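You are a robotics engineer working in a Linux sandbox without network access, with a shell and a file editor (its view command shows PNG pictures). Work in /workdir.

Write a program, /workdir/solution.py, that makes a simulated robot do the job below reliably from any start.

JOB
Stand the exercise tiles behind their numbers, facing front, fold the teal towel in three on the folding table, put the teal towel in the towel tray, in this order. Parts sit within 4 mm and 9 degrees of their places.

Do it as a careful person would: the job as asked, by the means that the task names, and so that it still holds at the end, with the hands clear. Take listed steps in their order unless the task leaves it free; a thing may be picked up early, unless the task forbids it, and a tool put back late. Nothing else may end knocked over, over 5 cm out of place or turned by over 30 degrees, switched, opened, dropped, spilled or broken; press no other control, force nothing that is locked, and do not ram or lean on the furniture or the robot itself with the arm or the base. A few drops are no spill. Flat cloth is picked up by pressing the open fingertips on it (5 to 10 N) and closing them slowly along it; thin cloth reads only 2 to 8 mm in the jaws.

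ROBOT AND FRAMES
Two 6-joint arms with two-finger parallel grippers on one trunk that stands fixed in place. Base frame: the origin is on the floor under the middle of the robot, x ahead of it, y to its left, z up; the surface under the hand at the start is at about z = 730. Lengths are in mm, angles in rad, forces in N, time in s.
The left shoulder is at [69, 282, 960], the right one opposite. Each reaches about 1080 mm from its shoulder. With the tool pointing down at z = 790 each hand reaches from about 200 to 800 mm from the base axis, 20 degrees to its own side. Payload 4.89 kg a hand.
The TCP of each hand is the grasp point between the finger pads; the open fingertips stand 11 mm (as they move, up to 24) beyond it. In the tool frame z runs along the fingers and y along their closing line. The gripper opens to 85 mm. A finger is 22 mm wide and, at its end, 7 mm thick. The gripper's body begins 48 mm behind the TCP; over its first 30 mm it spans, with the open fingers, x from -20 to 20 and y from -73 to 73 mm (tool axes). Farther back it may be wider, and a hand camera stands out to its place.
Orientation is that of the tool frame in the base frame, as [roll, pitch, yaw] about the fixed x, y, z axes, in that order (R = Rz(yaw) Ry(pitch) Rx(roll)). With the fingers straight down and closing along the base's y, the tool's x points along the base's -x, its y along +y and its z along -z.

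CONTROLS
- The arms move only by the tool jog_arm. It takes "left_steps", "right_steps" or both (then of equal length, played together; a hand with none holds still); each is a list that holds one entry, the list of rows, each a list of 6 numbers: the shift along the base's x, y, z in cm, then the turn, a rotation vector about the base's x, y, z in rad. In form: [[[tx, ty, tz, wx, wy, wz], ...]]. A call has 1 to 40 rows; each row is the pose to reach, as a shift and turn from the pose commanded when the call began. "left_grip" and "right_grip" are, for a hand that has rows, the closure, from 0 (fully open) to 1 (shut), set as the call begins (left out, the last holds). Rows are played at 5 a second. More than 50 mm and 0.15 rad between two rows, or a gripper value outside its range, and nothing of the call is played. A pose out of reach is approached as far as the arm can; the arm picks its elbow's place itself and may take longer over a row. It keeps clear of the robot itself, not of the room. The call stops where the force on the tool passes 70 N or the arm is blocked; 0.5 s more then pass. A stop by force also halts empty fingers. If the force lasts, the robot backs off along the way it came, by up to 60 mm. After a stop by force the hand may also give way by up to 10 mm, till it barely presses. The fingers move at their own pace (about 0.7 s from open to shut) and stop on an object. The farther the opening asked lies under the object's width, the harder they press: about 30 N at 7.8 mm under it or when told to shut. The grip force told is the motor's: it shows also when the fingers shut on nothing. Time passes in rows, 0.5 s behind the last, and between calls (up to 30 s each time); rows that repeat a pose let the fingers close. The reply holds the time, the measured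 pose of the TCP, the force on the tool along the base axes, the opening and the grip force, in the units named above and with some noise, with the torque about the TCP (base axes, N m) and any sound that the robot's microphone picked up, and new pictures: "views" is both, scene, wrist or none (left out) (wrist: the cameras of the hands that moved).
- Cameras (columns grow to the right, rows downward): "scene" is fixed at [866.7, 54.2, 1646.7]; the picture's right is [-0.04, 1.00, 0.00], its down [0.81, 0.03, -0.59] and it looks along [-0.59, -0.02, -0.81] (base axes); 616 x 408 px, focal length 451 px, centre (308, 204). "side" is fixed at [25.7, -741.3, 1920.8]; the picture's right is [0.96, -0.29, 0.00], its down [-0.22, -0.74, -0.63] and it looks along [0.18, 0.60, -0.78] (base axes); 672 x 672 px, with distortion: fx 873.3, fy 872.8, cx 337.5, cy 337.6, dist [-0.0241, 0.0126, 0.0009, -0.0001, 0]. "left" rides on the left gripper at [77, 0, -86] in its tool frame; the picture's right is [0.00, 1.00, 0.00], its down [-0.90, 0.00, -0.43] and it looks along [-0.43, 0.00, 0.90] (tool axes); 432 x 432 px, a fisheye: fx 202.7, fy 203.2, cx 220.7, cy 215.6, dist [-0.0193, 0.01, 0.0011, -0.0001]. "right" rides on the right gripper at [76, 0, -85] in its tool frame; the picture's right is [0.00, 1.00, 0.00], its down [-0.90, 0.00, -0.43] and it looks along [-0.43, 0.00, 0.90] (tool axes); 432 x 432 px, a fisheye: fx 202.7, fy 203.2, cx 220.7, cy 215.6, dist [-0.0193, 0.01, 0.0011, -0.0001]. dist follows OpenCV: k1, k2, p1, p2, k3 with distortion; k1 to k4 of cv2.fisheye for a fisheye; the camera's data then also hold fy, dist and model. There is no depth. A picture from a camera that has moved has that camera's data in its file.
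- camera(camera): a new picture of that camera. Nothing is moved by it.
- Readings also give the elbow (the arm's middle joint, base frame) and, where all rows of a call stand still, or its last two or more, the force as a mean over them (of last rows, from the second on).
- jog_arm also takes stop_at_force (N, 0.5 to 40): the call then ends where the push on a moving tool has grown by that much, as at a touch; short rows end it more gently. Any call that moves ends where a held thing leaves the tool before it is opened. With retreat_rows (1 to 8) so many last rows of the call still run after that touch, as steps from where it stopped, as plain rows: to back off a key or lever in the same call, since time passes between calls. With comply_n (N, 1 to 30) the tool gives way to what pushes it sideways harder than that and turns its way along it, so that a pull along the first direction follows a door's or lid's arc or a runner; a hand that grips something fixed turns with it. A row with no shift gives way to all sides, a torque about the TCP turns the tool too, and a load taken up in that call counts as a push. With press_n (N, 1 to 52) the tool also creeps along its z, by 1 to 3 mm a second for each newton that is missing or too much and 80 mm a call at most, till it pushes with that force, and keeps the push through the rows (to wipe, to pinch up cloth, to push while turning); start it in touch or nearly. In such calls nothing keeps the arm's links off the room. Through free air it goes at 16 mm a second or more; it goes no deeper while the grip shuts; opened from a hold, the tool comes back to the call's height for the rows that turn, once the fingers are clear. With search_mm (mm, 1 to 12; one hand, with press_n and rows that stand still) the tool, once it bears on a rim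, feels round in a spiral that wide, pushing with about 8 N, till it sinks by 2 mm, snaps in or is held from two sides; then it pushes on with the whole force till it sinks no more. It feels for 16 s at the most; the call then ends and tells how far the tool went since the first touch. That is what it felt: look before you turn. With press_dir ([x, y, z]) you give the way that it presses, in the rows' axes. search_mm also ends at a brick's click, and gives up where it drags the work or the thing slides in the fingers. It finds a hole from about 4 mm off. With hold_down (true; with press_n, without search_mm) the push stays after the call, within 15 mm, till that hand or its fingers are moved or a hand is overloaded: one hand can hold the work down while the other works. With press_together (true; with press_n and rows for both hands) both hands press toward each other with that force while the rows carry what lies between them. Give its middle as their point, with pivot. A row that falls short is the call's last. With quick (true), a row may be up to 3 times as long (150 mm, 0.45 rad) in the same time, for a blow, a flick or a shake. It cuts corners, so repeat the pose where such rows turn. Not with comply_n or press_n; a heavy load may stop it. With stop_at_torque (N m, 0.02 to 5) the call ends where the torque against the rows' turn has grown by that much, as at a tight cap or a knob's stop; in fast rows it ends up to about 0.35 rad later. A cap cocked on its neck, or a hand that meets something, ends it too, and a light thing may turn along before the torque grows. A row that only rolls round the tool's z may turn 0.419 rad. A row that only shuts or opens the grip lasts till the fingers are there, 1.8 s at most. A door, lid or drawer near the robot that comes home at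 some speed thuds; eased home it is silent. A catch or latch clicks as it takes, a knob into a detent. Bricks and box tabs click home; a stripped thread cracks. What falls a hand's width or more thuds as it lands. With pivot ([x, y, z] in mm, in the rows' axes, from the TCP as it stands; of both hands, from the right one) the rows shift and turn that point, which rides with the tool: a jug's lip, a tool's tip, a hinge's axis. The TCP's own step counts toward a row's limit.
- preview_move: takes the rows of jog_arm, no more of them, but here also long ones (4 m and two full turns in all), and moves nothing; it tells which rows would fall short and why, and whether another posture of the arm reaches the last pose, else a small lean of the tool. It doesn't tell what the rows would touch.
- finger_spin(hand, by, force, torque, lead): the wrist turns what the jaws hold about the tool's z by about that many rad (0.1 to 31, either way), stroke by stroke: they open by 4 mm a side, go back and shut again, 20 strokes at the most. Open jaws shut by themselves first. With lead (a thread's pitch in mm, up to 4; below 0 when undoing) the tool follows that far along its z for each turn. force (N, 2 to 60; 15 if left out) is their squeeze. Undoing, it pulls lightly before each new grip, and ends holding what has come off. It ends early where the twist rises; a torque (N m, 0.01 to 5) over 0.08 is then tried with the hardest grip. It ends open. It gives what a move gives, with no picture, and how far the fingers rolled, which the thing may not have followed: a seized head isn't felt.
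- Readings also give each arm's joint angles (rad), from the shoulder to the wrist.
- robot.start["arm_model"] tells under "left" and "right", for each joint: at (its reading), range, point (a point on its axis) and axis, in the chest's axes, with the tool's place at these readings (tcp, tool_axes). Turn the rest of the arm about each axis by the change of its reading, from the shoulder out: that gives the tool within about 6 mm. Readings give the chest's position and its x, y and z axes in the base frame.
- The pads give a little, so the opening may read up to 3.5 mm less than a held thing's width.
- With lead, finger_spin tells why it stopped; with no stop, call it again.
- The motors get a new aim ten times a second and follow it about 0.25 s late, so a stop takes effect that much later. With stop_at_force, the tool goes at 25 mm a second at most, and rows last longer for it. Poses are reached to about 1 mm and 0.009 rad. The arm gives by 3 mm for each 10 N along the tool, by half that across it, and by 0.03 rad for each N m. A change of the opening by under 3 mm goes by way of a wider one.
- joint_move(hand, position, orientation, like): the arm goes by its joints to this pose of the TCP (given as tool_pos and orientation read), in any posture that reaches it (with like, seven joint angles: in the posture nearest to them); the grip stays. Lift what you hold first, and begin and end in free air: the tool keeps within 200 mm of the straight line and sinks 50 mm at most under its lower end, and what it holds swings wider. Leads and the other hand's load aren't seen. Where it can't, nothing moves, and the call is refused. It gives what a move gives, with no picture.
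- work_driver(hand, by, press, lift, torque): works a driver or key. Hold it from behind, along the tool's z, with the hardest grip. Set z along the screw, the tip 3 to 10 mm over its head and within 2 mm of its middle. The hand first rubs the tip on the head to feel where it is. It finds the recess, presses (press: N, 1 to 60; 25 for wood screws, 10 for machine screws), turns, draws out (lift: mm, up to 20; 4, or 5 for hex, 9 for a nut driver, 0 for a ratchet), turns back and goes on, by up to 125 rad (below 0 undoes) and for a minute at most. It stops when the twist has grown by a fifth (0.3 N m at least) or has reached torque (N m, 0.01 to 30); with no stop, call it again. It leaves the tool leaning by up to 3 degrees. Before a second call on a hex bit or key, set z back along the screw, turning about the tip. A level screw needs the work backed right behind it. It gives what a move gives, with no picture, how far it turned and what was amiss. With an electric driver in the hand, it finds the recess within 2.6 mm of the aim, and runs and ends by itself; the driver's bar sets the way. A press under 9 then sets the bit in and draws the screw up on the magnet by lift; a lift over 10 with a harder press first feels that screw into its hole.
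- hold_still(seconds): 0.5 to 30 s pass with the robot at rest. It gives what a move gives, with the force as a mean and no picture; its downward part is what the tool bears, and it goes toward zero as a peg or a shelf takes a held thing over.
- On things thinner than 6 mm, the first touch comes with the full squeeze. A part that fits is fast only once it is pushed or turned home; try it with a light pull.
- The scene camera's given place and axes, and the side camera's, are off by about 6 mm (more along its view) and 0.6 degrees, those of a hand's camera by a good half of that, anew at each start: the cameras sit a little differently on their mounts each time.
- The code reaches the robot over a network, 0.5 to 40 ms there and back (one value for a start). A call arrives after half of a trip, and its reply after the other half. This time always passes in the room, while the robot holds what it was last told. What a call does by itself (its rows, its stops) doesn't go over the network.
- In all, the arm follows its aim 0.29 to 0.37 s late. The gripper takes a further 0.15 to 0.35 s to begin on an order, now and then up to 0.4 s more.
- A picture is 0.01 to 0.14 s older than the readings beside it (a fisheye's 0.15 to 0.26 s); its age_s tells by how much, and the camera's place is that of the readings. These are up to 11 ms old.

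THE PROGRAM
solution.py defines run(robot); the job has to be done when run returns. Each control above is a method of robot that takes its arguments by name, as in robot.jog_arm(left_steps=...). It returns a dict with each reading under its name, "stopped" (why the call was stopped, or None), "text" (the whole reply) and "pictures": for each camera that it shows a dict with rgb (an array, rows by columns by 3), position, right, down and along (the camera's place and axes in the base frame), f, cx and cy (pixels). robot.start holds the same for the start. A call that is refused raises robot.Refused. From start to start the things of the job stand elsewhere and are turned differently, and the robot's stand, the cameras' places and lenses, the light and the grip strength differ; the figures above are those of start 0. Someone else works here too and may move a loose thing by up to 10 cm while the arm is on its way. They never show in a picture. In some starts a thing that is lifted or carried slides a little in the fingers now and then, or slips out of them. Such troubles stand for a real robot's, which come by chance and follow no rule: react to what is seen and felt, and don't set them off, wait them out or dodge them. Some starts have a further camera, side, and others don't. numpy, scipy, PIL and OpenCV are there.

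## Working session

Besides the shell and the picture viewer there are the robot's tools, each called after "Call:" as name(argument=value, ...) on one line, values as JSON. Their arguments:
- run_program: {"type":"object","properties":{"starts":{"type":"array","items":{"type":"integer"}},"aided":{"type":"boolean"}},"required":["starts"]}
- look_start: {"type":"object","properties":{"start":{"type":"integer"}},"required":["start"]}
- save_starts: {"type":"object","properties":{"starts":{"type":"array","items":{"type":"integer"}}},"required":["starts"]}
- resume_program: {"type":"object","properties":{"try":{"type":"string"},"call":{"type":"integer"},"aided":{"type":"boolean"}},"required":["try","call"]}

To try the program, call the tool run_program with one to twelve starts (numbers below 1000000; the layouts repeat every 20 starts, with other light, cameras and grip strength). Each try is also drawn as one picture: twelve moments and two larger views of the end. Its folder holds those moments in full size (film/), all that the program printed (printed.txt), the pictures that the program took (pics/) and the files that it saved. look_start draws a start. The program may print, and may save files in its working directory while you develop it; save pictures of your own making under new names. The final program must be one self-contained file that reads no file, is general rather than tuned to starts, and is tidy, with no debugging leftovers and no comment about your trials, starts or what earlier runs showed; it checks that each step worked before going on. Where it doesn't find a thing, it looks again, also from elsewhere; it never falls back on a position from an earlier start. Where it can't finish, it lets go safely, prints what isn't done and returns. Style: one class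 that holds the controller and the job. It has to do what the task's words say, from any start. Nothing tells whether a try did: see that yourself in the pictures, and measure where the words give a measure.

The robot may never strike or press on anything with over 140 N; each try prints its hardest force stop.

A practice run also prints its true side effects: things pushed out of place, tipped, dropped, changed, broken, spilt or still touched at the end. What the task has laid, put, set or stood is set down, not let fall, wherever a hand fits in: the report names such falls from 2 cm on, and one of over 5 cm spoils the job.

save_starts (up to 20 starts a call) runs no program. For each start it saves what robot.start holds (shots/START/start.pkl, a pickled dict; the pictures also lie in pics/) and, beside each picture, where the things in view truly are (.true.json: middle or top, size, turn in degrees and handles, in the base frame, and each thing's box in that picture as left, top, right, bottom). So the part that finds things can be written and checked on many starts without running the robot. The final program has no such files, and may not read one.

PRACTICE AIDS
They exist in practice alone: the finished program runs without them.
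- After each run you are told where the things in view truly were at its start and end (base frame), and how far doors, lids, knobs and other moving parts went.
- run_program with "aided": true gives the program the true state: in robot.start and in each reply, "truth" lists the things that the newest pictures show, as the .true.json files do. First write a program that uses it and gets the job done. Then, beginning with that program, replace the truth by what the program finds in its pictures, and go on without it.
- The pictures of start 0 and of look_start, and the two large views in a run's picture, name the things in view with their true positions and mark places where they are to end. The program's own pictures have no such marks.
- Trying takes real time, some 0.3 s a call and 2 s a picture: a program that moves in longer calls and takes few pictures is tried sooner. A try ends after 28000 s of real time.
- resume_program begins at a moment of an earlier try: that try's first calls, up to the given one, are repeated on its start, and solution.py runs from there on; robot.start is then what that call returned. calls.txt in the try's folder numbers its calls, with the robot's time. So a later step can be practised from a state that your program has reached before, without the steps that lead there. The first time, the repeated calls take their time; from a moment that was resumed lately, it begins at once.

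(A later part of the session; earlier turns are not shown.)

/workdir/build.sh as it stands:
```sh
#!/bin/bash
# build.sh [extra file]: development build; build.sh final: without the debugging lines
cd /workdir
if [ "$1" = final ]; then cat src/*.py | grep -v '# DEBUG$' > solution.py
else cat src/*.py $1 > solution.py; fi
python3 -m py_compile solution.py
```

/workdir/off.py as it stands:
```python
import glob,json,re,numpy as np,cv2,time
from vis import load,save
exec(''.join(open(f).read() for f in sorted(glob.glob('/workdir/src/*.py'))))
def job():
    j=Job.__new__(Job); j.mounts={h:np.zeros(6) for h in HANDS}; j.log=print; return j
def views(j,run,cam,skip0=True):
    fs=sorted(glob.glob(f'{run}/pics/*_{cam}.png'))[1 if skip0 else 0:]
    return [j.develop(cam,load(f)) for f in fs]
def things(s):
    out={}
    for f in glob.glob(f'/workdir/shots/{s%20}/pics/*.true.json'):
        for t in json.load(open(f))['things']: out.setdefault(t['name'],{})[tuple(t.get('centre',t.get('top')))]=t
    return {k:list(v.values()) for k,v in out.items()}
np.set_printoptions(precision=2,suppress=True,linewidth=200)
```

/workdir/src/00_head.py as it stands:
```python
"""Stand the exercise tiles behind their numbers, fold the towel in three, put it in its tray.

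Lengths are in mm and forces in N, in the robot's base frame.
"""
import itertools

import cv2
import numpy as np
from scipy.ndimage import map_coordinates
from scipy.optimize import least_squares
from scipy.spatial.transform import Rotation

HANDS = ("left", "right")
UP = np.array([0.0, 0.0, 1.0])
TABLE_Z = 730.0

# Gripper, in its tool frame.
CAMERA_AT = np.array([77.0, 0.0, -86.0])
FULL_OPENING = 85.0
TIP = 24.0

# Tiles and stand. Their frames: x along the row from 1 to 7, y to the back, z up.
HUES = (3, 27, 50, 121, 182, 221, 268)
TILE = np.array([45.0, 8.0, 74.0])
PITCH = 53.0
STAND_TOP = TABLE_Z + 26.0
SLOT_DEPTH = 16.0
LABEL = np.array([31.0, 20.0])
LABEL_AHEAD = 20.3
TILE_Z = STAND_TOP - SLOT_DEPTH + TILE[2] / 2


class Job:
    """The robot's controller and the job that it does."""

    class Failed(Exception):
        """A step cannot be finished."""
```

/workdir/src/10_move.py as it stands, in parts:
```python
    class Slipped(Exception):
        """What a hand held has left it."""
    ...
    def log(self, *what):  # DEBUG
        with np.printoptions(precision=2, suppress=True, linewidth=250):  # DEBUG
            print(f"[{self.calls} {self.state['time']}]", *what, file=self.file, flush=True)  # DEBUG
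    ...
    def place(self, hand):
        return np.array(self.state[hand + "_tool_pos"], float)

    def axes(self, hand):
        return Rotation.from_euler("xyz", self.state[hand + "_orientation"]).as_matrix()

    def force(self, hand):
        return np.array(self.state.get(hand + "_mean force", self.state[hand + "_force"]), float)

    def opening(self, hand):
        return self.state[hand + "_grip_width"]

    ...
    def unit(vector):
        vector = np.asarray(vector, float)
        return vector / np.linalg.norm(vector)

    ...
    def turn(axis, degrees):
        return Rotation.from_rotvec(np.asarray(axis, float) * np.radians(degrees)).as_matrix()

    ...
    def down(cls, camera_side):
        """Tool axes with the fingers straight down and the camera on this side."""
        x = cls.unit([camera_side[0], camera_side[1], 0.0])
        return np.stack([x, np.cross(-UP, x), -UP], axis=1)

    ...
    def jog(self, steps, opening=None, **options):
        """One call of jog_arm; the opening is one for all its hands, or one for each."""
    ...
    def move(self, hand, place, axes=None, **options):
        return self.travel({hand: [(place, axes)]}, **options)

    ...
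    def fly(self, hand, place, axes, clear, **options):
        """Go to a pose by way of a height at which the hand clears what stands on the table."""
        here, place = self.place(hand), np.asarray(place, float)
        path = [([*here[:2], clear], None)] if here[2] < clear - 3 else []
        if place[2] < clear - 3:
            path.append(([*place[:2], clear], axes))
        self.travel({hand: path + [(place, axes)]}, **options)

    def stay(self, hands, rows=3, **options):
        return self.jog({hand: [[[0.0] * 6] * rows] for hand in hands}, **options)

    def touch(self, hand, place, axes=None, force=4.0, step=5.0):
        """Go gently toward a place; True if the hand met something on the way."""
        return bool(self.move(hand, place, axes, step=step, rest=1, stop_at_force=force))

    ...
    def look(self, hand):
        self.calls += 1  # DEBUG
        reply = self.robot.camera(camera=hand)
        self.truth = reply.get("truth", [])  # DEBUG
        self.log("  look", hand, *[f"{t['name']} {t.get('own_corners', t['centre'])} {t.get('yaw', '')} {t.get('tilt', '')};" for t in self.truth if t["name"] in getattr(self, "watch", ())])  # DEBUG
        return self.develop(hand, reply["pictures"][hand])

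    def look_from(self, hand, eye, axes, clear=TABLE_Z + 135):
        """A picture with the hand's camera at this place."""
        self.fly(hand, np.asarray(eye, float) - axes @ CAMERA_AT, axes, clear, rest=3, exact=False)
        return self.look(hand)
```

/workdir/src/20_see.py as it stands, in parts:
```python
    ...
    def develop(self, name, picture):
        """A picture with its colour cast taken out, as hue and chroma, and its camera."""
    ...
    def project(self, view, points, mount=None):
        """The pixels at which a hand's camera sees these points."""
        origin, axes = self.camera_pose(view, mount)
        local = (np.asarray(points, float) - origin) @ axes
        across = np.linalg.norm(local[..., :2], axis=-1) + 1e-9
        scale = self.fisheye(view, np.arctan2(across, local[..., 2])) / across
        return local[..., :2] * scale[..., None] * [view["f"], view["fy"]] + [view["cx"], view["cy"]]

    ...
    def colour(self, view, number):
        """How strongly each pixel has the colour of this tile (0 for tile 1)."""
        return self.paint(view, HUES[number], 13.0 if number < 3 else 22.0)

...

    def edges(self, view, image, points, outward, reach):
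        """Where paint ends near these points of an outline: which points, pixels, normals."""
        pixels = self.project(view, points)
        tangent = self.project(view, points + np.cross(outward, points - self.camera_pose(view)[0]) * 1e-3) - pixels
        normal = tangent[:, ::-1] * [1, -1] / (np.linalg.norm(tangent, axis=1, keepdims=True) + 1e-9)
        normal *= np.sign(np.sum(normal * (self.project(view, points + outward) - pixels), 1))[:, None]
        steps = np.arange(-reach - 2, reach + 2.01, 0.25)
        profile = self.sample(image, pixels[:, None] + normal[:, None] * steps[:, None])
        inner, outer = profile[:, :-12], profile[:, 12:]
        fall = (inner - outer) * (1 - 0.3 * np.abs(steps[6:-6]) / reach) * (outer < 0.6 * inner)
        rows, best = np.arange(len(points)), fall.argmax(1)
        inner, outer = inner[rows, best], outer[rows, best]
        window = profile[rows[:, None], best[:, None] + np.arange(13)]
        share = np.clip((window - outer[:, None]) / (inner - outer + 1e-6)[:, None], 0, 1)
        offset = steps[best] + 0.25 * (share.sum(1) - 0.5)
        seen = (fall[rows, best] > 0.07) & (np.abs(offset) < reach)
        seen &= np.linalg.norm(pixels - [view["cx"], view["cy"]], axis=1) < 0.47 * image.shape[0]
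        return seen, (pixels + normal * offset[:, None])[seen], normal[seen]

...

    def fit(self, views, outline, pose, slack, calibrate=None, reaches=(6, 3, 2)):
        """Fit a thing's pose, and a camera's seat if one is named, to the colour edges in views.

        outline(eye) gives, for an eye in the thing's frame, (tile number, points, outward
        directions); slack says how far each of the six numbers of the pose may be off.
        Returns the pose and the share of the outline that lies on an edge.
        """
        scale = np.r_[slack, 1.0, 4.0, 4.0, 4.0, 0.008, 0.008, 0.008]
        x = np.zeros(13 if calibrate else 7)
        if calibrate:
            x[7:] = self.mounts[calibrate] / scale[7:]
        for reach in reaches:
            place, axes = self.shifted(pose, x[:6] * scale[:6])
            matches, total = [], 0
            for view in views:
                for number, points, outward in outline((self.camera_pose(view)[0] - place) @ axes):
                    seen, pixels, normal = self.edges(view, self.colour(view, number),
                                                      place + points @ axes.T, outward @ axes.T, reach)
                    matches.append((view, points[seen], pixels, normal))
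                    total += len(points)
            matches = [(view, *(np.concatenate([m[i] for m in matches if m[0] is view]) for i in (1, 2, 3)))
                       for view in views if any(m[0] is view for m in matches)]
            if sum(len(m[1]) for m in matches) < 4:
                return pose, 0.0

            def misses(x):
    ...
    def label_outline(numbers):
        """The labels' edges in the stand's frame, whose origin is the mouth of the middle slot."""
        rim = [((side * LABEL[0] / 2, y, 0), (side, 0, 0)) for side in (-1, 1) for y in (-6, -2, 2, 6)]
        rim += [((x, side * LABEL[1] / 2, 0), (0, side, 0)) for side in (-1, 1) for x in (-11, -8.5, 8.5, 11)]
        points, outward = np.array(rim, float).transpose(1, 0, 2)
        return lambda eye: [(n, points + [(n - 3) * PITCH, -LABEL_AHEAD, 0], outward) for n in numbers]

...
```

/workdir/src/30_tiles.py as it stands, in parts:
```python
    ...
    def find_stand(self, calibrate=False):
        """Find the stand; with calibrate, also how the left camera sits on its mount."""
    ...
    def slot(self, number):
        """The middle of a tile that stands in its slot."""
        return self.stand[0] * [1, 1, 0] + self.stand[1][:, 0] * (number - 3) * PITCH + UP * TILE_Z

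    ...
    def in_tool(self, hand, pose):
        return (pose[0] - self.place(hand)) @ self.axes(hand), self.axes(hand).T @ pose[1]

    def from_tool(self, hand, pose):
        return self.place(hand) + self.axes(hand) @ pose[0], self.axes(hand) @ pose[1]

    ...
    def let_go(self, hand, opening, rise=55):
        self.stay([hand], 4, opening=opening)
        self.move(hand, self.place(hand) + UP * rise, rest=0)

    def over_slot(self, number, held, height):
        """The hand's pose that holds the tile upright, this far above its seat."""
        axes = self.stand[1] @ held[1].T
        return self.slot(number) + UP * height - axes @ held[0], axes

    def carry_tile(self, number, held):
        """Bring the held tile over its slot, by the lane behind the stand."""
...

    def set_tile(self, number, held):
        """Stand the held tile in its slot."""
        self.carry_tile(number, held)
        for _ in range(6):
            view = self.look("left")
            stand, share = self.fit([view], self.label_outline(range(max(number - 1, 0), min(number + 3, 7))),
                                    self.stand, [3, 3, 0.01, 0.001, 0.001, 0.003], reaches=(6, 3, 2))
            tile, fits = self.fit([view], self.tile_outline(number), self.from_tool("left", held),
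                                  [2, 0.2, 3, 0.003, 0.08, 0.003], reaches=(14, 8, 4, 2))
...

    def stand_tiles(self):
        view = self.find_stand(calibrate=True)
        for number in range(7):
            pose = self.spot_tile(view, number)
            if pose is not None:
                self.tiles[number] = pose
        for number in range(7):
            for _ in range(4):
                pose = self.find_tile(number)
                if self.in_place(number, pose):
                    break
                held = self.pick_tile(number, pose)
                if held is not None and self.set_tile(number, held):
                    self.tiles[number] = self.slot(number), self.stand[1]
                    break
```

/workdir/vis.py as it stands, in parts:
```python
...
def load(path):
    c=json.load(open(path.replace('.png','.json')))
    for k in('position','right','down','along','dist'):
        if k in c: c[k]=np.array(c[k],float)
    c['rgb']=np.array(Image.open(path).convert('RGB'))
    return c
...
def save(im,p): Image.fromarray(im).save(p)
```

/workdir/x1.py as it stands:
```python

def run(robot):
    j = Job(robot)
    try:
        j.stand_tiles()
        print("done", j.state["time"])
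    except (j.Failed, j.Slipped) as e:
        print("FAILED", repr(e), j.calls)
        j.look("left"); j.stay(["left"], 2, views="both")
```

```bash
cd /workdir; cat runs/012_start9/log.txt | cut -c1-200; python3 - <<'E'
import pickle
for s in range(20):
    d=pickle.load(open(f'shots/{s}/start.pkl','rb')); print(s,d['left_tool_pos'],d['right_tool_pos'],d['left_orientation'][2],d['right_orientation'][2])
E
for s in 1 4 5 6; do echo == $s; grep -h "over slot\|\] in \|search\|check" runs/012_start$s/log.txt | grep -v check | cut -c1-230| sed 's/  */ /g; s/stand \[[^]]*\] [0-9.]* //' ; done
```

```text
[1 2.7]   jog l [ 575.1  171.1 1065.6] F[-0.12 -0.86 -0.17] w85.3 g0.1 
[2 2.7]   look left
[3 4.5]   jog l [ 571.9   35.  1047.6] F[ 0.7  4.2 -2.1] w84.8 g0.2 stopped in row 6 (right hand): the force on the tool passed its limit at 91 N (the readings are from after the stop) (hand on the ot
[4 4.5]   look left
[5 5.7]   jog l [ 571.7   35.7 1047.9] F[ 0.03  5.48 -0.16] w84.8 g0.2  stops so far: 1, the hardest at 91 N
0 [648.3, 323.5, 1040.1] [553.5, -283.0, 1000.4] 3.141 -3.142
1 [620.4, 235.8, 1071.7] [534.4, -168.1, 1079.5] 3.141 -3.141
2 [571.1, 180.7, 1070.4] [640.6, -350.2, 1030.8] -3.142 -3.141
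3 [625.7, 196.7, 1017.0] [608.2, -316.5, 1066.1] 3.141 3.141
4 [541.1, 146.7, 1032.9] [548.0, -414.0, 1037.6] 3.141 3.141
5 [503.4, 246.6, 1062.0] [592.8, -249.6, 1031.0] -3.142 3.142
6 [588.5, 243.2, 981.7] [513.2, -226.0, 1003.0] 3.142 3.142
7 [635.8, 392.9, 1053.0] [534.4, -169.0, 1003.0] 3.141 3.142
8 [521.1, 206.5, 1073.8] [583.5, -190.8, 1005.6] -3.141 -3.142
9 [654.3, 402.9, 1063.8] [554.6, -80.4, 1070.1] -3.141 -3.141
10 [541.1, 146.1, 985.4] [559.3, -379.1, 1025.9] 3.142 -3.14
11 [576.3, 193.2, 1075.9] [539.1, -311.5, 1080.2] -3.141 3.141
12 [665.6, 425.2, 1010.4] [536.8, -161.1, 1073.1] 3.142 3.141
13 [491.8, 388.9, 1058.1] [540.1, -149.8, 1042.1] -3.141 3.141
14 [508.1, 326.0, 1057.1] [546.5, -124.9, 977.0] -3.142 3.142
15 [520.0, 338.5, 1019.7] [558.2, -51.6, 1073.8] -3.141 3.141
16 [604.6, 305.5, 1065.0] [506.2, -240.6, 1018.1] -3.142 -3.142
17 [595.7, 129.9, 1063.5] [479.4, -354.8, 1058.7] 3.142 -3.141
18 [519.1, 382.2, 1026.0] [544.2, -134.7, 1079.3] 3.141 -3.141
19 [629.0, 406.3, 997.3] [575.3, -153.9, 1046.7] 3.141 3.141
== 1
[20 32.1] over slot 1 held [-0.33 0.53 1.34] [ 0.12 -0.08 0.12] 0.85 at [534.99 307.36 807.36] [([535.0, 307.0, 809.0], 0)]
[22 36.5] in [-0.16 -0.09 -0.32]
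[34 56.1] over slot 2 held [0.26 0.02 1.33] [ 0.02 -0.23 -0.04] 0.875 at [531.68 254.17 807.68] [([532.0, 254.0, 809.0], 1)]
[36 59.4] in [ 0.72 -0.28 13.78]
[37 64.3] search [-0.37 0.05 -0.13]
[49 82.3] over slot 3 held [ 0.14 -0.01 0.69] [ 0.07 -0.7 -0.03] 0.875 at [529.18 202.33 807.82] [([529.0, 202.0, 809.0], 0)]
[52 87.7] in [-0.47 0.53 -0.12]
[64 105.7] over slot 4 held [0.05 0.26 0.79] [ 0.08 -0.02 -0.05] 0.725 at [525.99 150.45 808.91] [([526.0, 150.0, 810.0], 0)]
[67 111.2] in [ 0.83 -0.42 -0.1 ]
[80 130.8] over slot 5 held [-0.49 0.02 1.18] [ 0.22 -0.5 0.04] 0.6 at [522.87 96.45 809.02] [([523.0, 96.0, 810.0], 0)]
[82 135.0] in [-0.05 0.01 -0.27]
[94 152.7] over slot 6 held [ 0.15 0.16 -0.1 ] [0.11 0.76 0.01] 0.725 at [518.33 42.89 806.5 ] [([518.0, 43.0, 807.0], 1)]
[96 156.0] in [ 0.18 0.32 14.16]
[97 174.9] search [ 1.46 -0.41 -0.04]
[109 194.5] over slot 7 held [-0.39 0.15 1.43] [0.18 0.11 0.03] 0.75 at [515.42 -10.2 808.77] [([515.0, -10.0, 810.0], 0)]
[111 198.7] in [ 0.33 -0.2 0.3 ]
== 4
[25 40.0] over slot 1 held [0.75 0.52 0.15] [ 0.26 -0.75 0.05] 0.85 at [507.01 215.43 807.75] [([508.0, 216.0, 808.0], 1)]
[27 43.3] in [ 1.28 0.14 13.53]
[28 49.2] search [-0.34 -1.1 -0.58]
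[42 73.9] over slot 2 held [0.14 0.57 0.67] [ 0.32 -0.06 0.05] 0.775 at [510.67 162.37 809.33] [([511.0, 162.0, 810.0], 0)]
[45 78.4] in [ 1.02 0.95 13.57]
[46 94.7] search [-1.98 0.56 -0.73]
[58 113.3] over slot 3 held [-0.26 0.48 1.29] [ 0.24 -0.09 0.06] 0.85 at [509.95 108.12 808.41] [([511.0, 107.0, 810.0], 1)]
[61 117.8] in [-0.6 -0.86 11.33]
[62 137.3] search [-4.89 -0.81 -0.37]
[76 161.2] over slot 4 held [0.01 0.67 2.27] [-0.01 -1.22 0.17] 0.525 at [512.95 58.61 806.62] [([514.0, 58.0, 809.0], 0)]
[79 166.5] in [-0.84 0.11 -0. ]
[91 185.3] over slot 5 held [-0.64 0.53 1.35] [ 0.2 0.56 -0.06] 0.75 at [512.07 9.17 807.35] [([513.0, 8.0, 809.0], 0)]
[93 190.0] in [ 0.78 0.58 -0.04]
[105 208.2] over slot 6 held [0.33 0.87 0.32] [0.39 0.76 0.06] 0.775 at [511.03 -42.81 809.79] [([512.0, -43.0, 810.0], 0)]
[107 212.4] in [-0.01 1.43 -0.06]
[119 231.8] over slot 7 held [0.17 0.75 1.05] [0.12 0.14 0.04] 0.65 at [514.55 -96.84 807.95] [([515.0, -97.0, 809.0], 0)]
[122 237.4] in [ 0.59 -0.23 0.01]
== 5
[20 31.8] over slot 1 held [0.65 0.59 0.28] [ 0.31 -1.71 0.18] 0.75 at [523.41 323.94 807.62] [([524.0, 324.0, 808.0], 0)]
[23 37.5] in [-0.43 -0.5 -0.38]
[35 57.1] over slot 2 held [0. 0.59 2.23] [ 0.28 -0.48 0.11] 0.775 at [525.66 272.97 807.98] [([526.0, 272.0, 810.0], 0)]
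[38 61.4] in [-0.37 0.82 13.9 ]
[39 65.2] search [ 0.24 1.73 -0.1 ]
[51 82.7] over slot 3 held [1.02 0.7 1.39] [ 0.36 -1.23 0.11] 0.825 at [525.62 221.18 810.51] [([526.0, 221.0, 812.0], 0)]
[54 87.0] in [ 0.42 -0.64 14.1 ]
[55 93.0] search [-2.03 -2.09 -0.01]
[67 110.5] over slot 4 held [0.03 0.69 1.84] [ 0.31 -0.19 0.13] 0.7 at [522.67 166.38 806.26] [([523.0, 166.0, 808.0], 0)]
[70 115.8] in [ 0.02 -0.29 0.2 ]
[82 134.3] over slot 5 held [-2.14 0.56 2.17] [ 0.3 -7.2 0.06] 0.675 at [522.98 114.91 806.43] [([523.0, 112.0, 809.0], 0)]
[85 139.0] in [ 0.74 -0.23 9.27]
[86 156.3] search [-2.12 -2.39 8.06]
[88 158.0] over slot 5 held [-0.56 0.04 0.12] [ 0.16 2.13 -0.02] 0.675 at [520.36 116.95 793.98] [([521.0, 114.0, 797.0], 8)]
[90 161.5] in [ 0.51 -0.37 8.95]
[91 178.8] search [-1.27 -0.92 7.85]
[93 180.4] over slot 5 held [-0.86 -0.03 -0.05] [-0.05 -0.58 0.08] 0.625 at [519.46 115.82 795.4 ] [([520.0, 112.0, 798.0], 8)]
[95 183.9] in [ 0.47 -0.49 8.44]
[96 201.2] search [-1.55 0.24 7.13]
[98 202.9] over slot 5 held [ 0.07 0.34 -0.47] [0.02 1.42 0.17] 0.625 at [519.91 112.09 794.74] [([521.0, 109.0, 797.0], 9)]
[100 206.5] in [ 0.2 -1.02 8.31]
[101 223.7] search [0.39 1.29 7.11]
[103 225.4] over slot 5 held [ 2.54 0.29 -1.89] [-0.06 6.99 0.12] 0.675 at [521.18 103.19 795.48] [([522.0, 103.0, 796.0], 10)]
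[106 231.0] in [-0.72 0.34 0.17]
[118 248.8] over slot 6 held [0.5 0.63 0.41] [0.24 0.39 0.06] 0.75 at [520.72 50.85 808.79] [([521.0, 51.0, 809.0], 1)]
[121 254.1] in [-0.77 -0.6 0.16]
[133 273.3] over slot 7 held [-0.4 0.65 1.42] [0.16 0.31 0.05] 0.675 at [516.08 -0.75 809.18] [([517.0, -1.0, 811.0], 0)]
[136 277.5] in [ 0.78 0.73 13.9 ]
[137 281.9] search [ 0.41 0.41 -0.3 ]
== 6
[20 32.0] over slot 1 held [-0.15 -0.28 0.84] [-0.04 -0.35 0.03] 0.85 at [518.48 297.38 808.76] [([518.0, 297.0, 810.0], 0)]
[23 36.3] in [ 0.48 0.1 12.97]
[24 55.2] search [ 0.16 -2.59 -0.83]
[36 75.0] over slot 2 held [ 0.54 -0.14 0.93] [ 0.05 -0.61 -0.05] 0.85 at [522.26 247.27 812.37] [([522.0, 247.0, 813.0], 0)]
[39 79.1] in [ 0.78 -0.45 14.09]
[40 98.0] search [-1.01 -2.56 -0.22]
[52 116.7] over slot 3 held [ 0.43 -0.08 0.05] [-0.07 -2.33 -0.01] 0.875 at [524.34 192.44 809.06] [([524.0, 193.0, 809.0], 0)]
[55 122.0] in [ 0.43 -1.15 -0.1 ]
[67 139.4] over slot 4 held [ 0.02 -0.41 1.89] [ 0. -1.09 -0.07] 0.65 at [522.19 138.34 807.21] [([522.0, 138.0, 809.0], 0)]
[70 143.8] in [-0.36 0.72 14.9 ]
[71 149.4] search [-1.7 1.48 0.09]
[83 167.9] over slot 5 held [ 0.41 -0.1 0.04] [ 0.07 -1.39 0.05] 0.8 at [525.89 86.46 808.06] [([526.0, 87.0, 808.0], 0)]
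[86 172.1] in [-0.63 1.35 15.01]
[87 177.2] search [-0.64 0.35 -0.09]
[99 195.2] over slot 6 held [ 0.09 -0.09 0.19] [ 0.02 0.73 -0.03] 0.85 at [528.85 34.61 808.21] [([529.0, 34.0, 809.0], 0)]
[101 199.6] in [ 0.41 -0.87 0.13]
[113 218.6] over slot 7 held [-0. -0.17 0.93] [-0.05 0.04 -0.08] 0.75 at [532.21 -20.87 806.17] [([532.0, -21.0, 807.0], 0)]
[116 222.9] in [ 0.57 1. 15.05]
[117 241.8] search [-0.24 -2.17 0.34]
```

```bash
cd /workdir && cat > x2.py <<'E'

def run(robot):
    j = Job(robot)
    h="left"
    j.move(h,j.place(h)+UP*25)
    p0=j.place(h); A=j.axes(h)
    def go(d,rows=2,**k):
        p=j.place(h); a=j.axes(h)
        j.jog({h:[[[*(np.array(d)/10*min(1,(i+1)/max(1,rows-1))),0,0,0] for i in range(rows)]]},**k)
        return f"{np.round(j.place(h)-p-d,1)}{np.round(Rotation.from_matrix(j.axes(h)@a.T).as_rotvec()*1000).astype(int)}"
    for d in ((1,0,0),(-1,0,0),(0,1,0),(0,-1,0),(0,0,-2),(0,0,2),(0,0,0)):
        print(d,*[go(np.array(d,float)) for _ in range(4)])
    for k in range(2):
      for d in ((0,0,-8),(0,0,8)):
        print(d,*[go(np.array(d,float),5,stop_at_force=3) for _ in range(2)])
    print(j.place(h)-p0)
E
./build.sh x2.py
```

```text
(no output)
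```

Call:
resume_program(try="009_start0", call=64)

```text
start 0: the program ran to its end; ended at 135 s after 37 calls; force stops 0; side effects: ex tile3 is still touched; picture: runs/013_start0/film.png
truly, at the start (base frame, mm): exercise stand middle [517.0, 91.0, 743.0], turned -92.0 degrees; exercise tile middle [605.0, 93.0, 777.0], turned -92.0 degrees; exercise tile middle [601.0, -13.0, 777.0], turned -92.0 degrees; exercise tile middle [612.0, 305.0, 777.0], turned -92.0 degrees; exercise tile middle [603.0, 40.0, 777.0], turned -92.0 degrees; exercise tile middle [610.0, 252.0, 777.0], turned -92.0 degrees; exercise tile middle [607.0, 146.0, 777.0], turned -92.0 degrees; exercise tile middle [609.0, 199.0, 777.0], turned -92.0 degrees; teal towel middle [351.0, -201.0, 750.0], its own corners [[349.0, -227.0, 733.0], [418.0, -303.0, 737.0], [436.0, -81.0, 743.0], [172.0, -141.0, 733.0]], 33% lying open; folding table top [585.0, -345.0, 730.0], turned -90.0 degrees; towel tray top [345.0, 175.0, 735.0], turned -90.0 degrees; thumb nut middle [637.0, 455.0, 737.0], turned -90.0 degrees; press cap middle [688.0, 455.0, 738.0], turned -90.0 degrees; thumb nut middle [583.0, 455.0, 737.0], turned -90.0 degrees; press cap middle [736.0, 455.0, 738.0], turned -90.0 degrees; tile holder middle [603.0, 146.0, 743.0], turned -92.0 degrees
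truly, at the end (base frame, mm): exercise stand middle [517.0, 91.0, 743.0], turned -92.0 degrees; exercise tile middle [527.0, 250.0, 777.0], turned -92.0 degrees; exercise tile middle [526.0, 197.0, 777.0], turned -92.0 degrees; exercise tile middle [523.0, 143.0, 821.0], turned -92.0 degrees; exercise tile middle [604.0, 40.0, 777.0], turned -92.0 degrees; exercise tile middle [611.0, 252.0, 777.0], turned -92.0 degrees; exercise tile middle [607.0, 146.0, 777.0], turned -92.0 degrees; exercise tile middle [609.0, 199.0, 777.0], turned -92.0 degrees; teal towel middle [351.0, -201.0, 750.0], its own corners [[349.0, -227.0, 733.0], [418.0, -303.0, 737.0], [436.0, -81.0, 743.0], [172.0, -141.0, 733.0]], 33% lying open; folding table top [585.0, -345.0, 730.0], turned -90.0 degrees; towel tray top [345.0, 175.0, 735.0], turned -90.0 degrees; tile holder middle [603.0, 146.0, 743.0], turned -92.0 degrees; towel tray middle [345.0, 175.0, 745.0], turned -90.0 degrees; thumb nut middle [529.0, 455.0, 737.0], turned -90.0 degrees; thumb nut middle [475.0, 455.0, 737.0], turned -90.0 degrees; thumb nut middle [583.0, 455.0, 737.0], turned -90.0 degrees
(1, 0, 0) [-0.1 -0.2 -0.3][0 0 0] [ 0.  -0.1  0.1][0 0 0] [-1.  0.  0.][ 0 -2  0] [0.1 1.1 0. ][0 2 0]
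(-1, 0, 0) [-0.2 -0.1  0.1][ 0 -2  0] [ 0.2 -1.  -0.1][0 2 0] [ 0.  -0.1 -0.2][ 0 -2  0] [ 1.1  0.  -0.1][0 2 0]
(0, 1, 0) [ 0.  -1.   0.1][0 0 0] [-0.3  1.   0. ][ 0 -2  0] [-0.1  0.3 -0.1][0 0 0] [ 0. -1.  0.][0 2 0]
(0, -1, 0) [0. 1. 0.][0 0 0] [-0.1 -0.3 -0.3][0 0 0] [ 0.2 -1.2  0.3][0 0 0] [0.  1.1 0.1][ 0 -2  0]
(0, 0, -2) [-1.  -0.1  0.9][0 2 0] [ 1.   0.  -0.1][ 0 -2  0] [-0.4  0.8 -1.3][0 2 0] [ 0.2 -0.5  1.1][0 0 0]
(0, 0, 2) [ 0.3 -0.2 -0.4][ 0 -2  0] [-0.2 -0.1 -1. ][0 0 0] [0.  0.1 1.1][0 0 0] [ 0.2  0.8 -0.1][0 2 0]
(0, 0, 0) [ 0.  -0.1 -0.1][0 0 0] [0. 0. 0.][0 0 0] [0. 0. 0.][0 0 0] [0. 0. 0.][0 0 0]
(0, 0, -8) [-0.2 -0.7 -0.8][0 0 0] [-0.4 -0.2  0.9][ 0 -2  0]
(0, 0, 8) [ 0.9 -0.2  0.1][0 2 0] [-1.1  0.   0.7][ 0 -2  0]
(0, 0, -8) [ 0.1  0.  -0.1][0 2 0] [ 0.2  1.7 -0.5][ 0 -2  0]
(0, 0, 8) [-0.2 -0.7 -0.4][0 2 0] [ 0.   0.  -0.7][0 0 0]
[-0.8  0.1 -1.1]
```

```bash
cd /workdir && cat > x2.py <<'E'

def run(robot):
    j = Job(robot)
    h="left"
    A=j.axes(h); along=j.unit(A[:,0]*[1,1,0]); back=np.cross(UP,along)
    A=j.down(along)
    seat=np.array([522.9,143.7,740.]); foot=np.array([0,0,63.3])
    T=j.turn(back,5)@A
    for ea,eb in ((0,0),(1.5,0),(-2,0),(0,1.5),(0,-1.5),(-1,2.3),(1,-2.3),(0,0)):
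        aim=seat+along*(ea-1.5)+back*eb
        t=j.state["time"]
        j.move(h,aim+UP*21-T@foot,T,step=8,rest=3)
        f0=j.force(h)
        j.touch(h,aim+UP*9-T@foot,force=2,step=2)
        def where(): return j.place(h)+j.axes(h)@foot-seat
        print((ea,eb),end=" ")
        for k in range(10):
            d=where()
            if d[2]<10.5: break
            if k==0: j.stay([h],3,press_n=3)
            d=where(); F=j.force(h)-f0
            print(f"[{d@along:.1f} {d@back:.1f} {d[2]:.1f} F {F@along:.1f} {F@back:.1f} {F[2]:.1f}]",end="")
            if d[2]<10.5: break
            step=back*np.clip(F@back,-0.8,0.8)+(along*0.9 if d[2]<14 else 0)
            j.move(h,j.place(h)+step,step=1,rest=2,press_n=3,exact=False)
        d=where()
        j.touch(h,seat+d*[1,1,0]-UP*4-A@foot,A,force=4,step=2.5)
        d=where()
        print(f" => {d@along:.1f} {d@back:.1f} {d[2]:.1f} t",round(j.state["time"]-t,1))
        j.move(h,j.place(h)*[1,1,0]+UP*826)
E
./build.sh x2.py
cat > t4.py <<'E'
from off import *
import sys
for s in range(9):
    run=f'runs/012_start{s}'; log=open(run+'/log.txt').read().split('\n')
    fs=sorted(glob.glob(run+'/pics/*_left.png'))[1:]
    looks=[i for i,l in enumerate(log) if '  look left' in l]
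    j=job(); m=[l for l in log if '] stand [' in l][0]; j.mounts['left']=np.array([float(x) for x in re.findall(r'\[([^\]]*)\]',m)[-1].split()])/[1,1,1,57,57,57]
    out=[]
    for f,i in zip(fs,looks):
        if 'over slot' in log[i+1]:
            n=int(log[i+1].split('over slot ')[1][0])-1
            v=j.develop('left',load(f))
            # tool pose from camera
            Rc=np.array([[0,1,0],[-.9,0,-.43],[-.43,0,.9]]).T; Rc=Rotation.from_matrix(Rc).as_matrix()
            l=[x for x in log[:i] if 'jog l' in x][-1]; P=np.array([float(x) for x in re.findall(r'l \[([^\]]*)\]',l)[0].split()])
            A=v['axes']@Rc.T
            res=[]
            for pt,o in (((22.5,63),(1,0,.3)),((-22.5,-11),(-.6,0,-.8))):
                pts=np.array([[pt[0],y,pt[1]] for y in (-1.5,0,1.5)]); 
                seen,pix,nor=j.edges(v,j.colour(v,n),P+pts@A.T,np.tile(A@np.array(o),(3,1)),16)
                res.append(np.median(np.sum((pix-j.project(v,P+pts[seen]@A.T))*nor,1)) if seen.any() else np.nan)
            out.append(f'{n+1}:{res[0]:.1f},{res[1]:.1f}')
    print(s,*out)
E
python3 t4.py
```

```text
0 1:0.6,-2.9 2:0.6,-2.5 3:-0.6,-1.5 4:-0.8,-1.5 5:-0.3,-1.8 6:0.0,-1.4 7:0.6,-2.4
1 1:0.4,-1.8 2:-0.6,-1.0 3:0.1,-2.6 4:-0.5,-1.3 5:nan,-2.2 6:-0.0,-0.3 7:-0.0,-2.2
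2 1:-0.5,-0.9 2:0.5,-2.3 3:0.6,-2.0 4:nan,-3.8 5:0.5,-1.9 6:-1.3,0.4 7:0.5,-1.6
3 1:-0.2,-0.7 2:-1.4,0.2 3:-0.7,-0.5 4:-0.4,-1.6 5:-0.6,-0.8 6:-0.4,1.1 7:-0.3,-1.1
4 1:0.7,0.1 2:-0.0,-1.8 3:-0.0,-1.7 4:nan,-4.6 5:0.1,-1.8 6:-0.0,-0.8 7:0.0,-2.0
5 1:-0.1,-0.4 2:0.4,-2.8 3:1.2,-4.0 4:0.7,-3.4 5:nan,-3.3 5:nan,-2.1 5:nan,-2.3 5:nan,-2.0 5:0.3,-1.8 6:0.0,-1.1 7:-2.1,0.2
6 1:0.8,-1.3 2:-0.2,-2.1 3:-0.7,-1.5 4:0.1,-3.0 5:-0.5,-1.1 6:1.4,-1.7 7:-0.4,-0.5
7 1:-1.0,0.3 2:-0.1,-0.5 3:0.6,-2.4 4:0.5,-3.2 5:-0.9,-0.5 6:0.2,-0.4 7:0.5,-2.5
8 1:-0.5,0.9 2:-0.2,-0.7 3:-1.7,-0.0 4:nan,-2.6 5:0.3,-2.5 6:-0.5,-0.1 7:-0.2,-1.8
```

Call:
resume_program(try="009_start0", call=64)

```text
start 0: the program ran to its end; ended at 202 s after 81 calls; force stops 0; side effects: ex tile3 is still touched; picture: runs/014_start0/film.png
truly, at the start (base frame, mm): exercise stand middle [517.0, 91.0, 743.0], turned -92.0 degrees; exercise tile middle [605.0, 93.0, 777.0], turned -92.0 degrees; exercise tile middle [601.0, -13.0, 777.0], turned -92.0 degrees; exercise tile middle [612.0, 305.0, 777.0], turned -92.0 degrees; exercise tile middle [603.0, 40.0, 777.0], turned -92.0 degrees; exercise tile middle [610.0, 252.0, 777.0], turned -92.0 degrees; exercise tile middle [607.0, 146.0, 777.0], turned -92.0 degrees; exercise tile middle [609.0, 199.0, 777.0], turned -92.0 degrees; teal towel middle [351.0, -201.0, 750.0], its own corners [[349.0, -227.0, 733.0], [418.0, -303.0, 737.0], [436.0, -81.0, 743.0], [172.0, -141.0, 733.0]], 33% lying open; folding table top [585.0, -345.0, 730.0], turned -90.0 degrees; towel tray top [345.0, 175.0, 735.0], turned -90.0 degrees; thumb nut middle [637.0, 455.0, 737.0], turned -90.0 degrees; press cap middle [688.0, 455.0, 738.0], turned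 -90.0 degrees; thumb nut middle [583.0, 455.0, 737.0], turned -90.0 degrees; press cap middle [736.0, 455.0, 738.0], turned -90.0 degrees; tile holder middle [603.0, 146.0, 743.0], turned -92.0 degrees
truly, at the end (base frame, mm): exercise stand middle [517.0, 91.0, 743.0], turned -92.0 degrees; exercise tile middle [527.0, 249.0, 777.0], turned -92.0 degrees; exercise tile middle [526.0, 196.0, 777.0], turned -92.0 degrees; exercise tile middle [524.0, 143.0, 799.0], turned -92.0 degrees; exercise tile middle [604.0, 40.0, 777.0], turned -92.0 degrees; exercise tile middle [611.0, 252.0, 777.0], turned -92.0 degrees; exercise tile middle [607.0, 146.0, 777.0], turned -92.0 degrees; exercise tile middle [609.0, 199.0, 777.0], turned -92.0 degrees; teal towel middle [351.0, -201.0, 750.0], its own corners [[349.0, -227.0, 733.0], [418.0, -303.0, 737.0], [436.0, -81.0, 743.0], [172.0, -141.0, 733.0]], 33% lying open; folding table top [585.0, -345.0, 730.0], turned -90.0 degrees; towel tray top [345.0, 175.0, 735.0], turned -90.0 degrees; tile holder middle [603.0, 146.0, 743.0], turned -92.0 degrees; towel tray middle [345.0, 175.0, 745.0], turned -90.0 degrees; thumb nut middle [529.0, 455.0, 737.0], turned -90.0 degrees; thumb nut middle [475.0, 455.0, 737.0], turned -90.0 degrees; thumb nut middle [583.0, 455.0, 737.0], turned -90.0 degrees
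(0, 0)  => -0.3 0.9 0.4 t 5.4
(1.5, 0) [1.3 0.5 15.6 F -0.2 -0.6 3.4][1.4 0.2 15.6 F 0.1 1.2 2.7][1.5 -0.0 15.6 F 0.1 0.0 3.4][1.5 -0.0 15.6 F 0.0 -0.1 3.2][1.6 -0.0 15.6 F 0.1 -0.5 3.1][1.6 -0.0 15.6 F 0.5 -0.2 3.1][1.6 -0.0 15.6 F 0.3 -0.1 3.2][1.9 -0.3 15.8 F 0.1 1.1 3.0][1.9 -0.1 15.8 F -0.2 -1.1 3.5][2.1 -0.3 15.8 F 0.1 0.5 2.7] => 2.2 -0.4 15.8 t 17.5
(-2, 0) [-3.1 -0.5 12.1 F 0.3 -0.3 3.5][-3.1 -0.7 12.1 F -0.1 1.6 2.9][-2.5 -0.5 12.0 F -1.1 0.1 3.1][-1.7 -0.4 12.1 F -1.0 -0.0 3.1] => 0.3 -0.5 0.2 t 11.7
(0, 1.5) [-1.6 2.1 16.9 F -0.1 -2.3 2.9][-1.9 1.7 16.7 F 0.8 -1.5 2.9][-1.9 0.8 15.3 F -0.0 -0.2 0.8][-1.8 0.6 12.3 F 0.0 -0.1 0.2][-1.8 0.7 12.0 F 0.2 -1.1 3.2] => -0.3 0.8 0.5 t 12.0
(0, -1.5) [-2.0 -0.0 12.0 F 0.9 0.0 3.0][-1.7 -0.0 12.0 F -0.8 -0.3 3.2][-1.0 0.1 12.1 F -1.0 0.0 2.8] => 0.7 -0.9 0.4 t 10.1
(-1, 2.3) [-2.3 3.7 17.7 F -0.3 -0.4 3.1][-2.2 3.7 17.7 F 0.2 -0.2 3.2][-2.2 3.8 17.7 F 0.3 -0.2 3.0][-2.6 3.2 17.6 F 1.0 0.4 3.9][-2.6 3.0 17.7 F 0.5 0.6 3.7][-2.6 3.3 17.7 F 0.7 -1.0 3.8][-2.8 2.2 17.4 F 0.3 0.0 2.2][-2.6 2.0 17.0 F -0.2 -1.3 3.5][-2.6 1.9 16.8 F 0.1 -1.1 3.5][-2.7 1.3 16.1 F 0.3 -0.3 1.6] => -2.5 0.8 12.4 t 17.5
(1, -2.3) [-1.6 -2.2 16.9 F 0.0 2.2 2.4][-1.5 -1.7 16.5 F -0.3 1.4 2.6][-1.4 -1.5 16.3 F 0.5 1.3 2.6][-1.6 -0.8 14.7 F 0.4 0.2 -0.0][-2.8 -0.8 12.1 F 0.4 0.0 0.3][-2.1 -0.6 11.9 F -0.9 -0.0 2.3][-1.6 -0.4 11.9 F -1.1 -0.2 2.4] => -0.6 0.0 0.3 t 14.7
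(0, 0) [-2.2 0.1 12.2 F 0.2 -0.7 2.7][-1.9 -0.3 12.2 F -0.2 1.0 3.0][-1.4 -0.2 12.0 F -1.3 -0.3 2.8] => 0.3 0.7 0.4 t 10.7
```

```bash
cd /workdir && cat > inhand.py <<'E'
from off import *
def inhand(runs):
  for run in runs:
    log=open(run+'/log.txt').read().split('\n')
    fs=sorted(glob.glob(run+'/pics/*_left.png'))[1:]
    looks=[i for i,l in enumerate(log) if '  look left' in l]
    j=job(); m=[l for l in log if '] stand [' in l][0]; j.mounts['left']=np.array([float(x) for x in re.findall(r'\[([^\]]*)\]',m)[-1].split()])/[1,1,1,57,57,57]
    for f,i in zip(fs,looks):
        if 'over slot' in log[i+1]:
            n=int(log[i+1].split('over slot ')[1][0])-1
            v=j.develop('left',load(f))
            Rc=np.array([[0,1,0],[-.9,0,-.43],[-.43,0,.9]]).T; Rc=Rotation.from_matrix(Rc).as_matrix()
            l=[x for x in log[:i] if 'jog l' in x][-1]; P=np.array([float(x) for x in re.findall(r'l \[([^\]]*)\]',l)[0].split()])
            yield run,n,j,v,P,v['axes']@Rc.T
if __name__=='__main__':
    ims=[]
    for run,n,j,v,P,A in inhand([f'runs/012_start{s}' for s in (1,2,4,5,8)]):
        if n in(3,4,5,6) and len(ims)<18:
            im=cv2.resize(np.clip(v['rgb'][170:330,205:240].astype(float)*1.6,0,255).astype(np.uint8),None,fx=3,fy=3,interpolation=cv2.INTER_CUBIC)
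            ims.append(im)
    save(np.hstack(ims),'pics/m.png')
E
python3 inhand.py
```

```text
(no output)
```

View /workdir/pics/m.png

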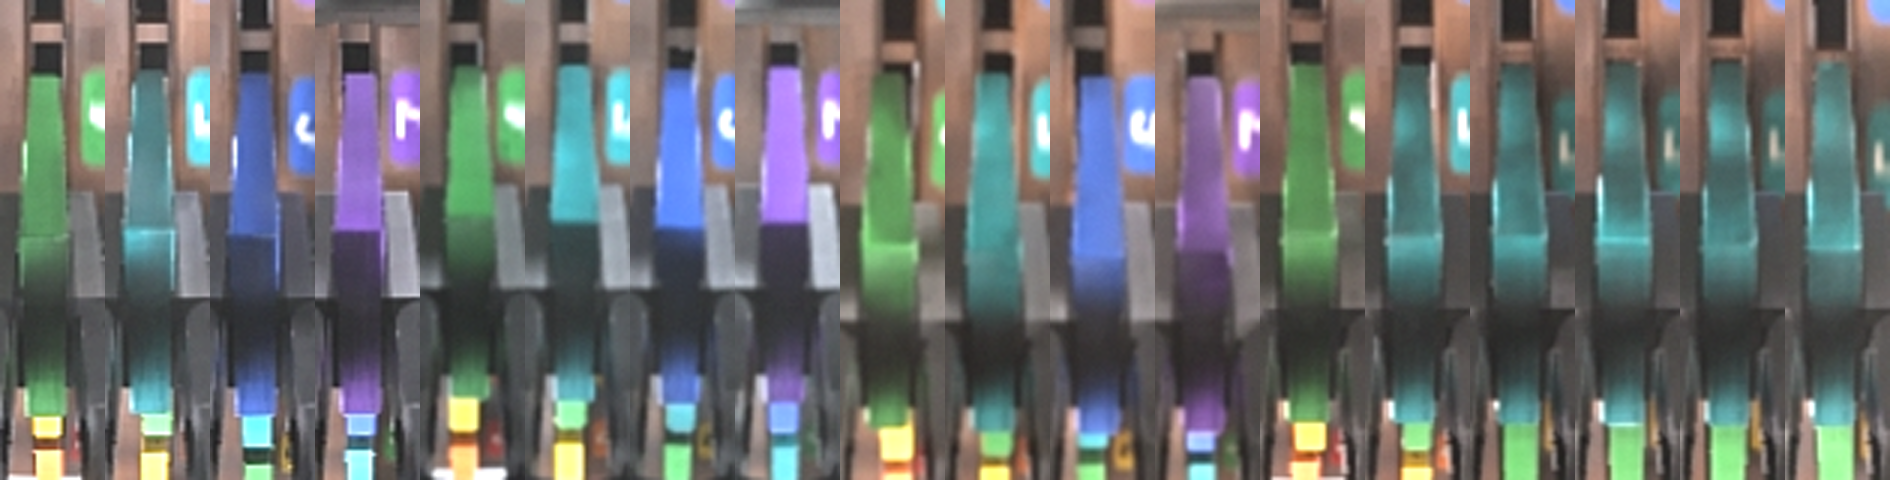

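```bash
cd /workdir && python3 - <<'E'
p='src/20_see.py'; s=open(p).read()
s=s.replace("def edges(self, view, image, points, outward, reach):","def edges(self, view, image, points, outward, reach, faint):")
s=s.replace("seen = (fall[rows, best] > 0.07)","seen = (fall[rows, best] > faint)")
s=s.replace("calibrate=None, reaches=(6, 3, 2)):","calibrate=None, reaches=(6, 3, 2), faint=0.06):")
s=s.replace("outward @ axes.T, reach)","outward @ axes.T, reach, faint)")
open(p,'w').write(s)
p='src/30_tiles.py'; s=open(p).read()
a=s.index("    def set_tile"); b=s.index("    def stand_tiles")
s=s[:a]+'''    def held_tile(self, view, number, held):
        """The tile's pose in the tool's frame, from where its foot and its top end in the picture."""
        ends = [((x, y, z), (np.sign(x), 0, np.sign(z) * 0.5)) for y in (-1.5, -0.5, 0.5, 1.5)
                for x, z in ((TILE[0] / 2, -TILE[2] / 2), (0.7 - TILE[0] / 2, TILE[2] / 2 - 0.7))]
        points, outward = np.array(ends).transpose(1, 0, 2)
        pose, share = self.fit([view], lambda eye: [(number, points, outward)], self.from_tool("left", held),
                               [2, 0.01, 4, 0.001, 0.07, 0.001], reaches=(18, 4), faint=0.025)
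        seen = self.in_tool("left", pose)
        self.log("held", seen[0] - held[0], Rotation.from_matrix(seen[1] @ held[1].T).as_rotvec()[1] * 57, share, "at", pose[0], [(t["centre"], t["tilt"]) for t in self.truth if t["name"] == "exercise tile" and np.linalg.norm(t["centre"] - pose[0]) < 25])  # DEBUG
        return seen if share > 0.7 and np.linalg.norm(self.foot(seen) - self.foot(held)) > 2.8 else held

    @staticmethod
    def foot(pose):
        return pose[0] - pose[1][:, 2] * TILE[2] / 2

    def feel_into_slot(self, number, held):
        """Put one corner of the tile in, slide till the other drops, and push it home; True if it went."""
        along, back, _ = self.stand[1].T
        seat, upright = self.slot(number) - UP * TILE[2] / 2, self.stand[1] @ held[1].T
        leaning = self.turn(back, 5) @ upright
        aim = seat - along * 2.5 - leaning @ self.foot(held)

        def gap():
            return (self.foot(self.from_tool("left", held)) - seat) @ self.stand[1]

        self.move("left", aim + UP * (SLOT_DEPTH + 6), leaning, step=8, rest=3)
        free = self.force("left")
        self.touch("left", aim + UP * 7, force=2, step=2)
        self.stay(["left"], 3, press_n=3)
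        for _ in range(11):
            push = (self.force("left") - free) @ back
            self.log("   gap", gap(), push)  # DEBUG
            if gap()[2] < 9 or gap()[0] > 3:
                break
            on_rail = gap()[2] > SLOT_DEPTH - 0.5
            step = back * np.clip(0.6 * push - 0.3 * on_rail * gap()[1], -0.8, 0.8) + along * (0.3 if on_rail else 1.0)
            self.move("left", self.place("left") + step, step=1, press_n=3, exact=False)
        if gap()[2] < SLOT_DEPTH - 5:
            below = self.foot(self.from_tool("left", held)) * [1, 1, 0] + UP * (seat[2] - 5)
            self.touch("left", below - upright @ self.foot(held), upright, step=2.5)
        self.log("in", gap())  # DEBUG
        return gap()[2] < 5

    def set_tile(self, number, held):
        """Stand the held tile in its slot."""
        self.carry_tile(number, held)
        for _ in range(6):
            if self.opening("left") < 3:
                raise self.Slipped("the fingers are empty")
            view = self.look("left")
            stand, share = self.fit([view], self.label_outline(range(max(number - 1, 0), min(number + 3, 7))),
                                    self.stand, [3, 3, 0.01, 0.001, 0.001, 0.003])
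            self.log("over slot", number + 1, "stand", (stand[0] - self.stand[0]) @ stand[1], share)  # DEBUG
            if share < 0.5:
                self.move("left", self.place("left") + UP * 90)
                self.find_stand()
                self.fly("left", *self.over_slot(number, held, SLOT_DEPTH + 16), CLEAR + 40, rest=3)
                continue
            self.stand, held = stand, self.held_tile(view, number, held)
            if self.feel_into_slot(number, held):
                self.let_go("left", 28)
                return True
            self.move("left", self.place("left") + UP * 15, step=8, rest=0)
            self.move("left", *self.over_slot(number, held, SLOT_DEPTH + 16), step=8, rest=3)
        raise self.Failed(f"tile {number + 1} does not go into its slot")

'''+s[b:]
s=s.replace("    def stand_tiles(self):\n","    def stand_tiles(self):\n        self.park(\"right\")\n")
open(p,'w').write(s)
p='src/10_move.py'; s=open(p).read()
s=s.replace("clear=TABLE_Z + 135","clear=CLEAR")
s=s.replace("    def stay(self",'''    def park(self, hand):
        """Take a hand up and over to its own side, out of the other's way."""
        self.fly(hand, [450, 540 if hand == "left" else -560, 1060], self.down([-1, 0]), 1000, rest=0, exact=False)

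    def stay(self''')
open(p,'w').write(s)
p='src/00_head.py'; s=open(p).read()
s=s.replace("TABLE_Z = 730.0\n","TABLE_Z = 730.0\nCLEAR = TABLE_Z + 135  # a hand this high passes over all that stands on the table\n")
open(p,'w').write(s)
E
./build.sh x1.py
```

```text
(no output)
```

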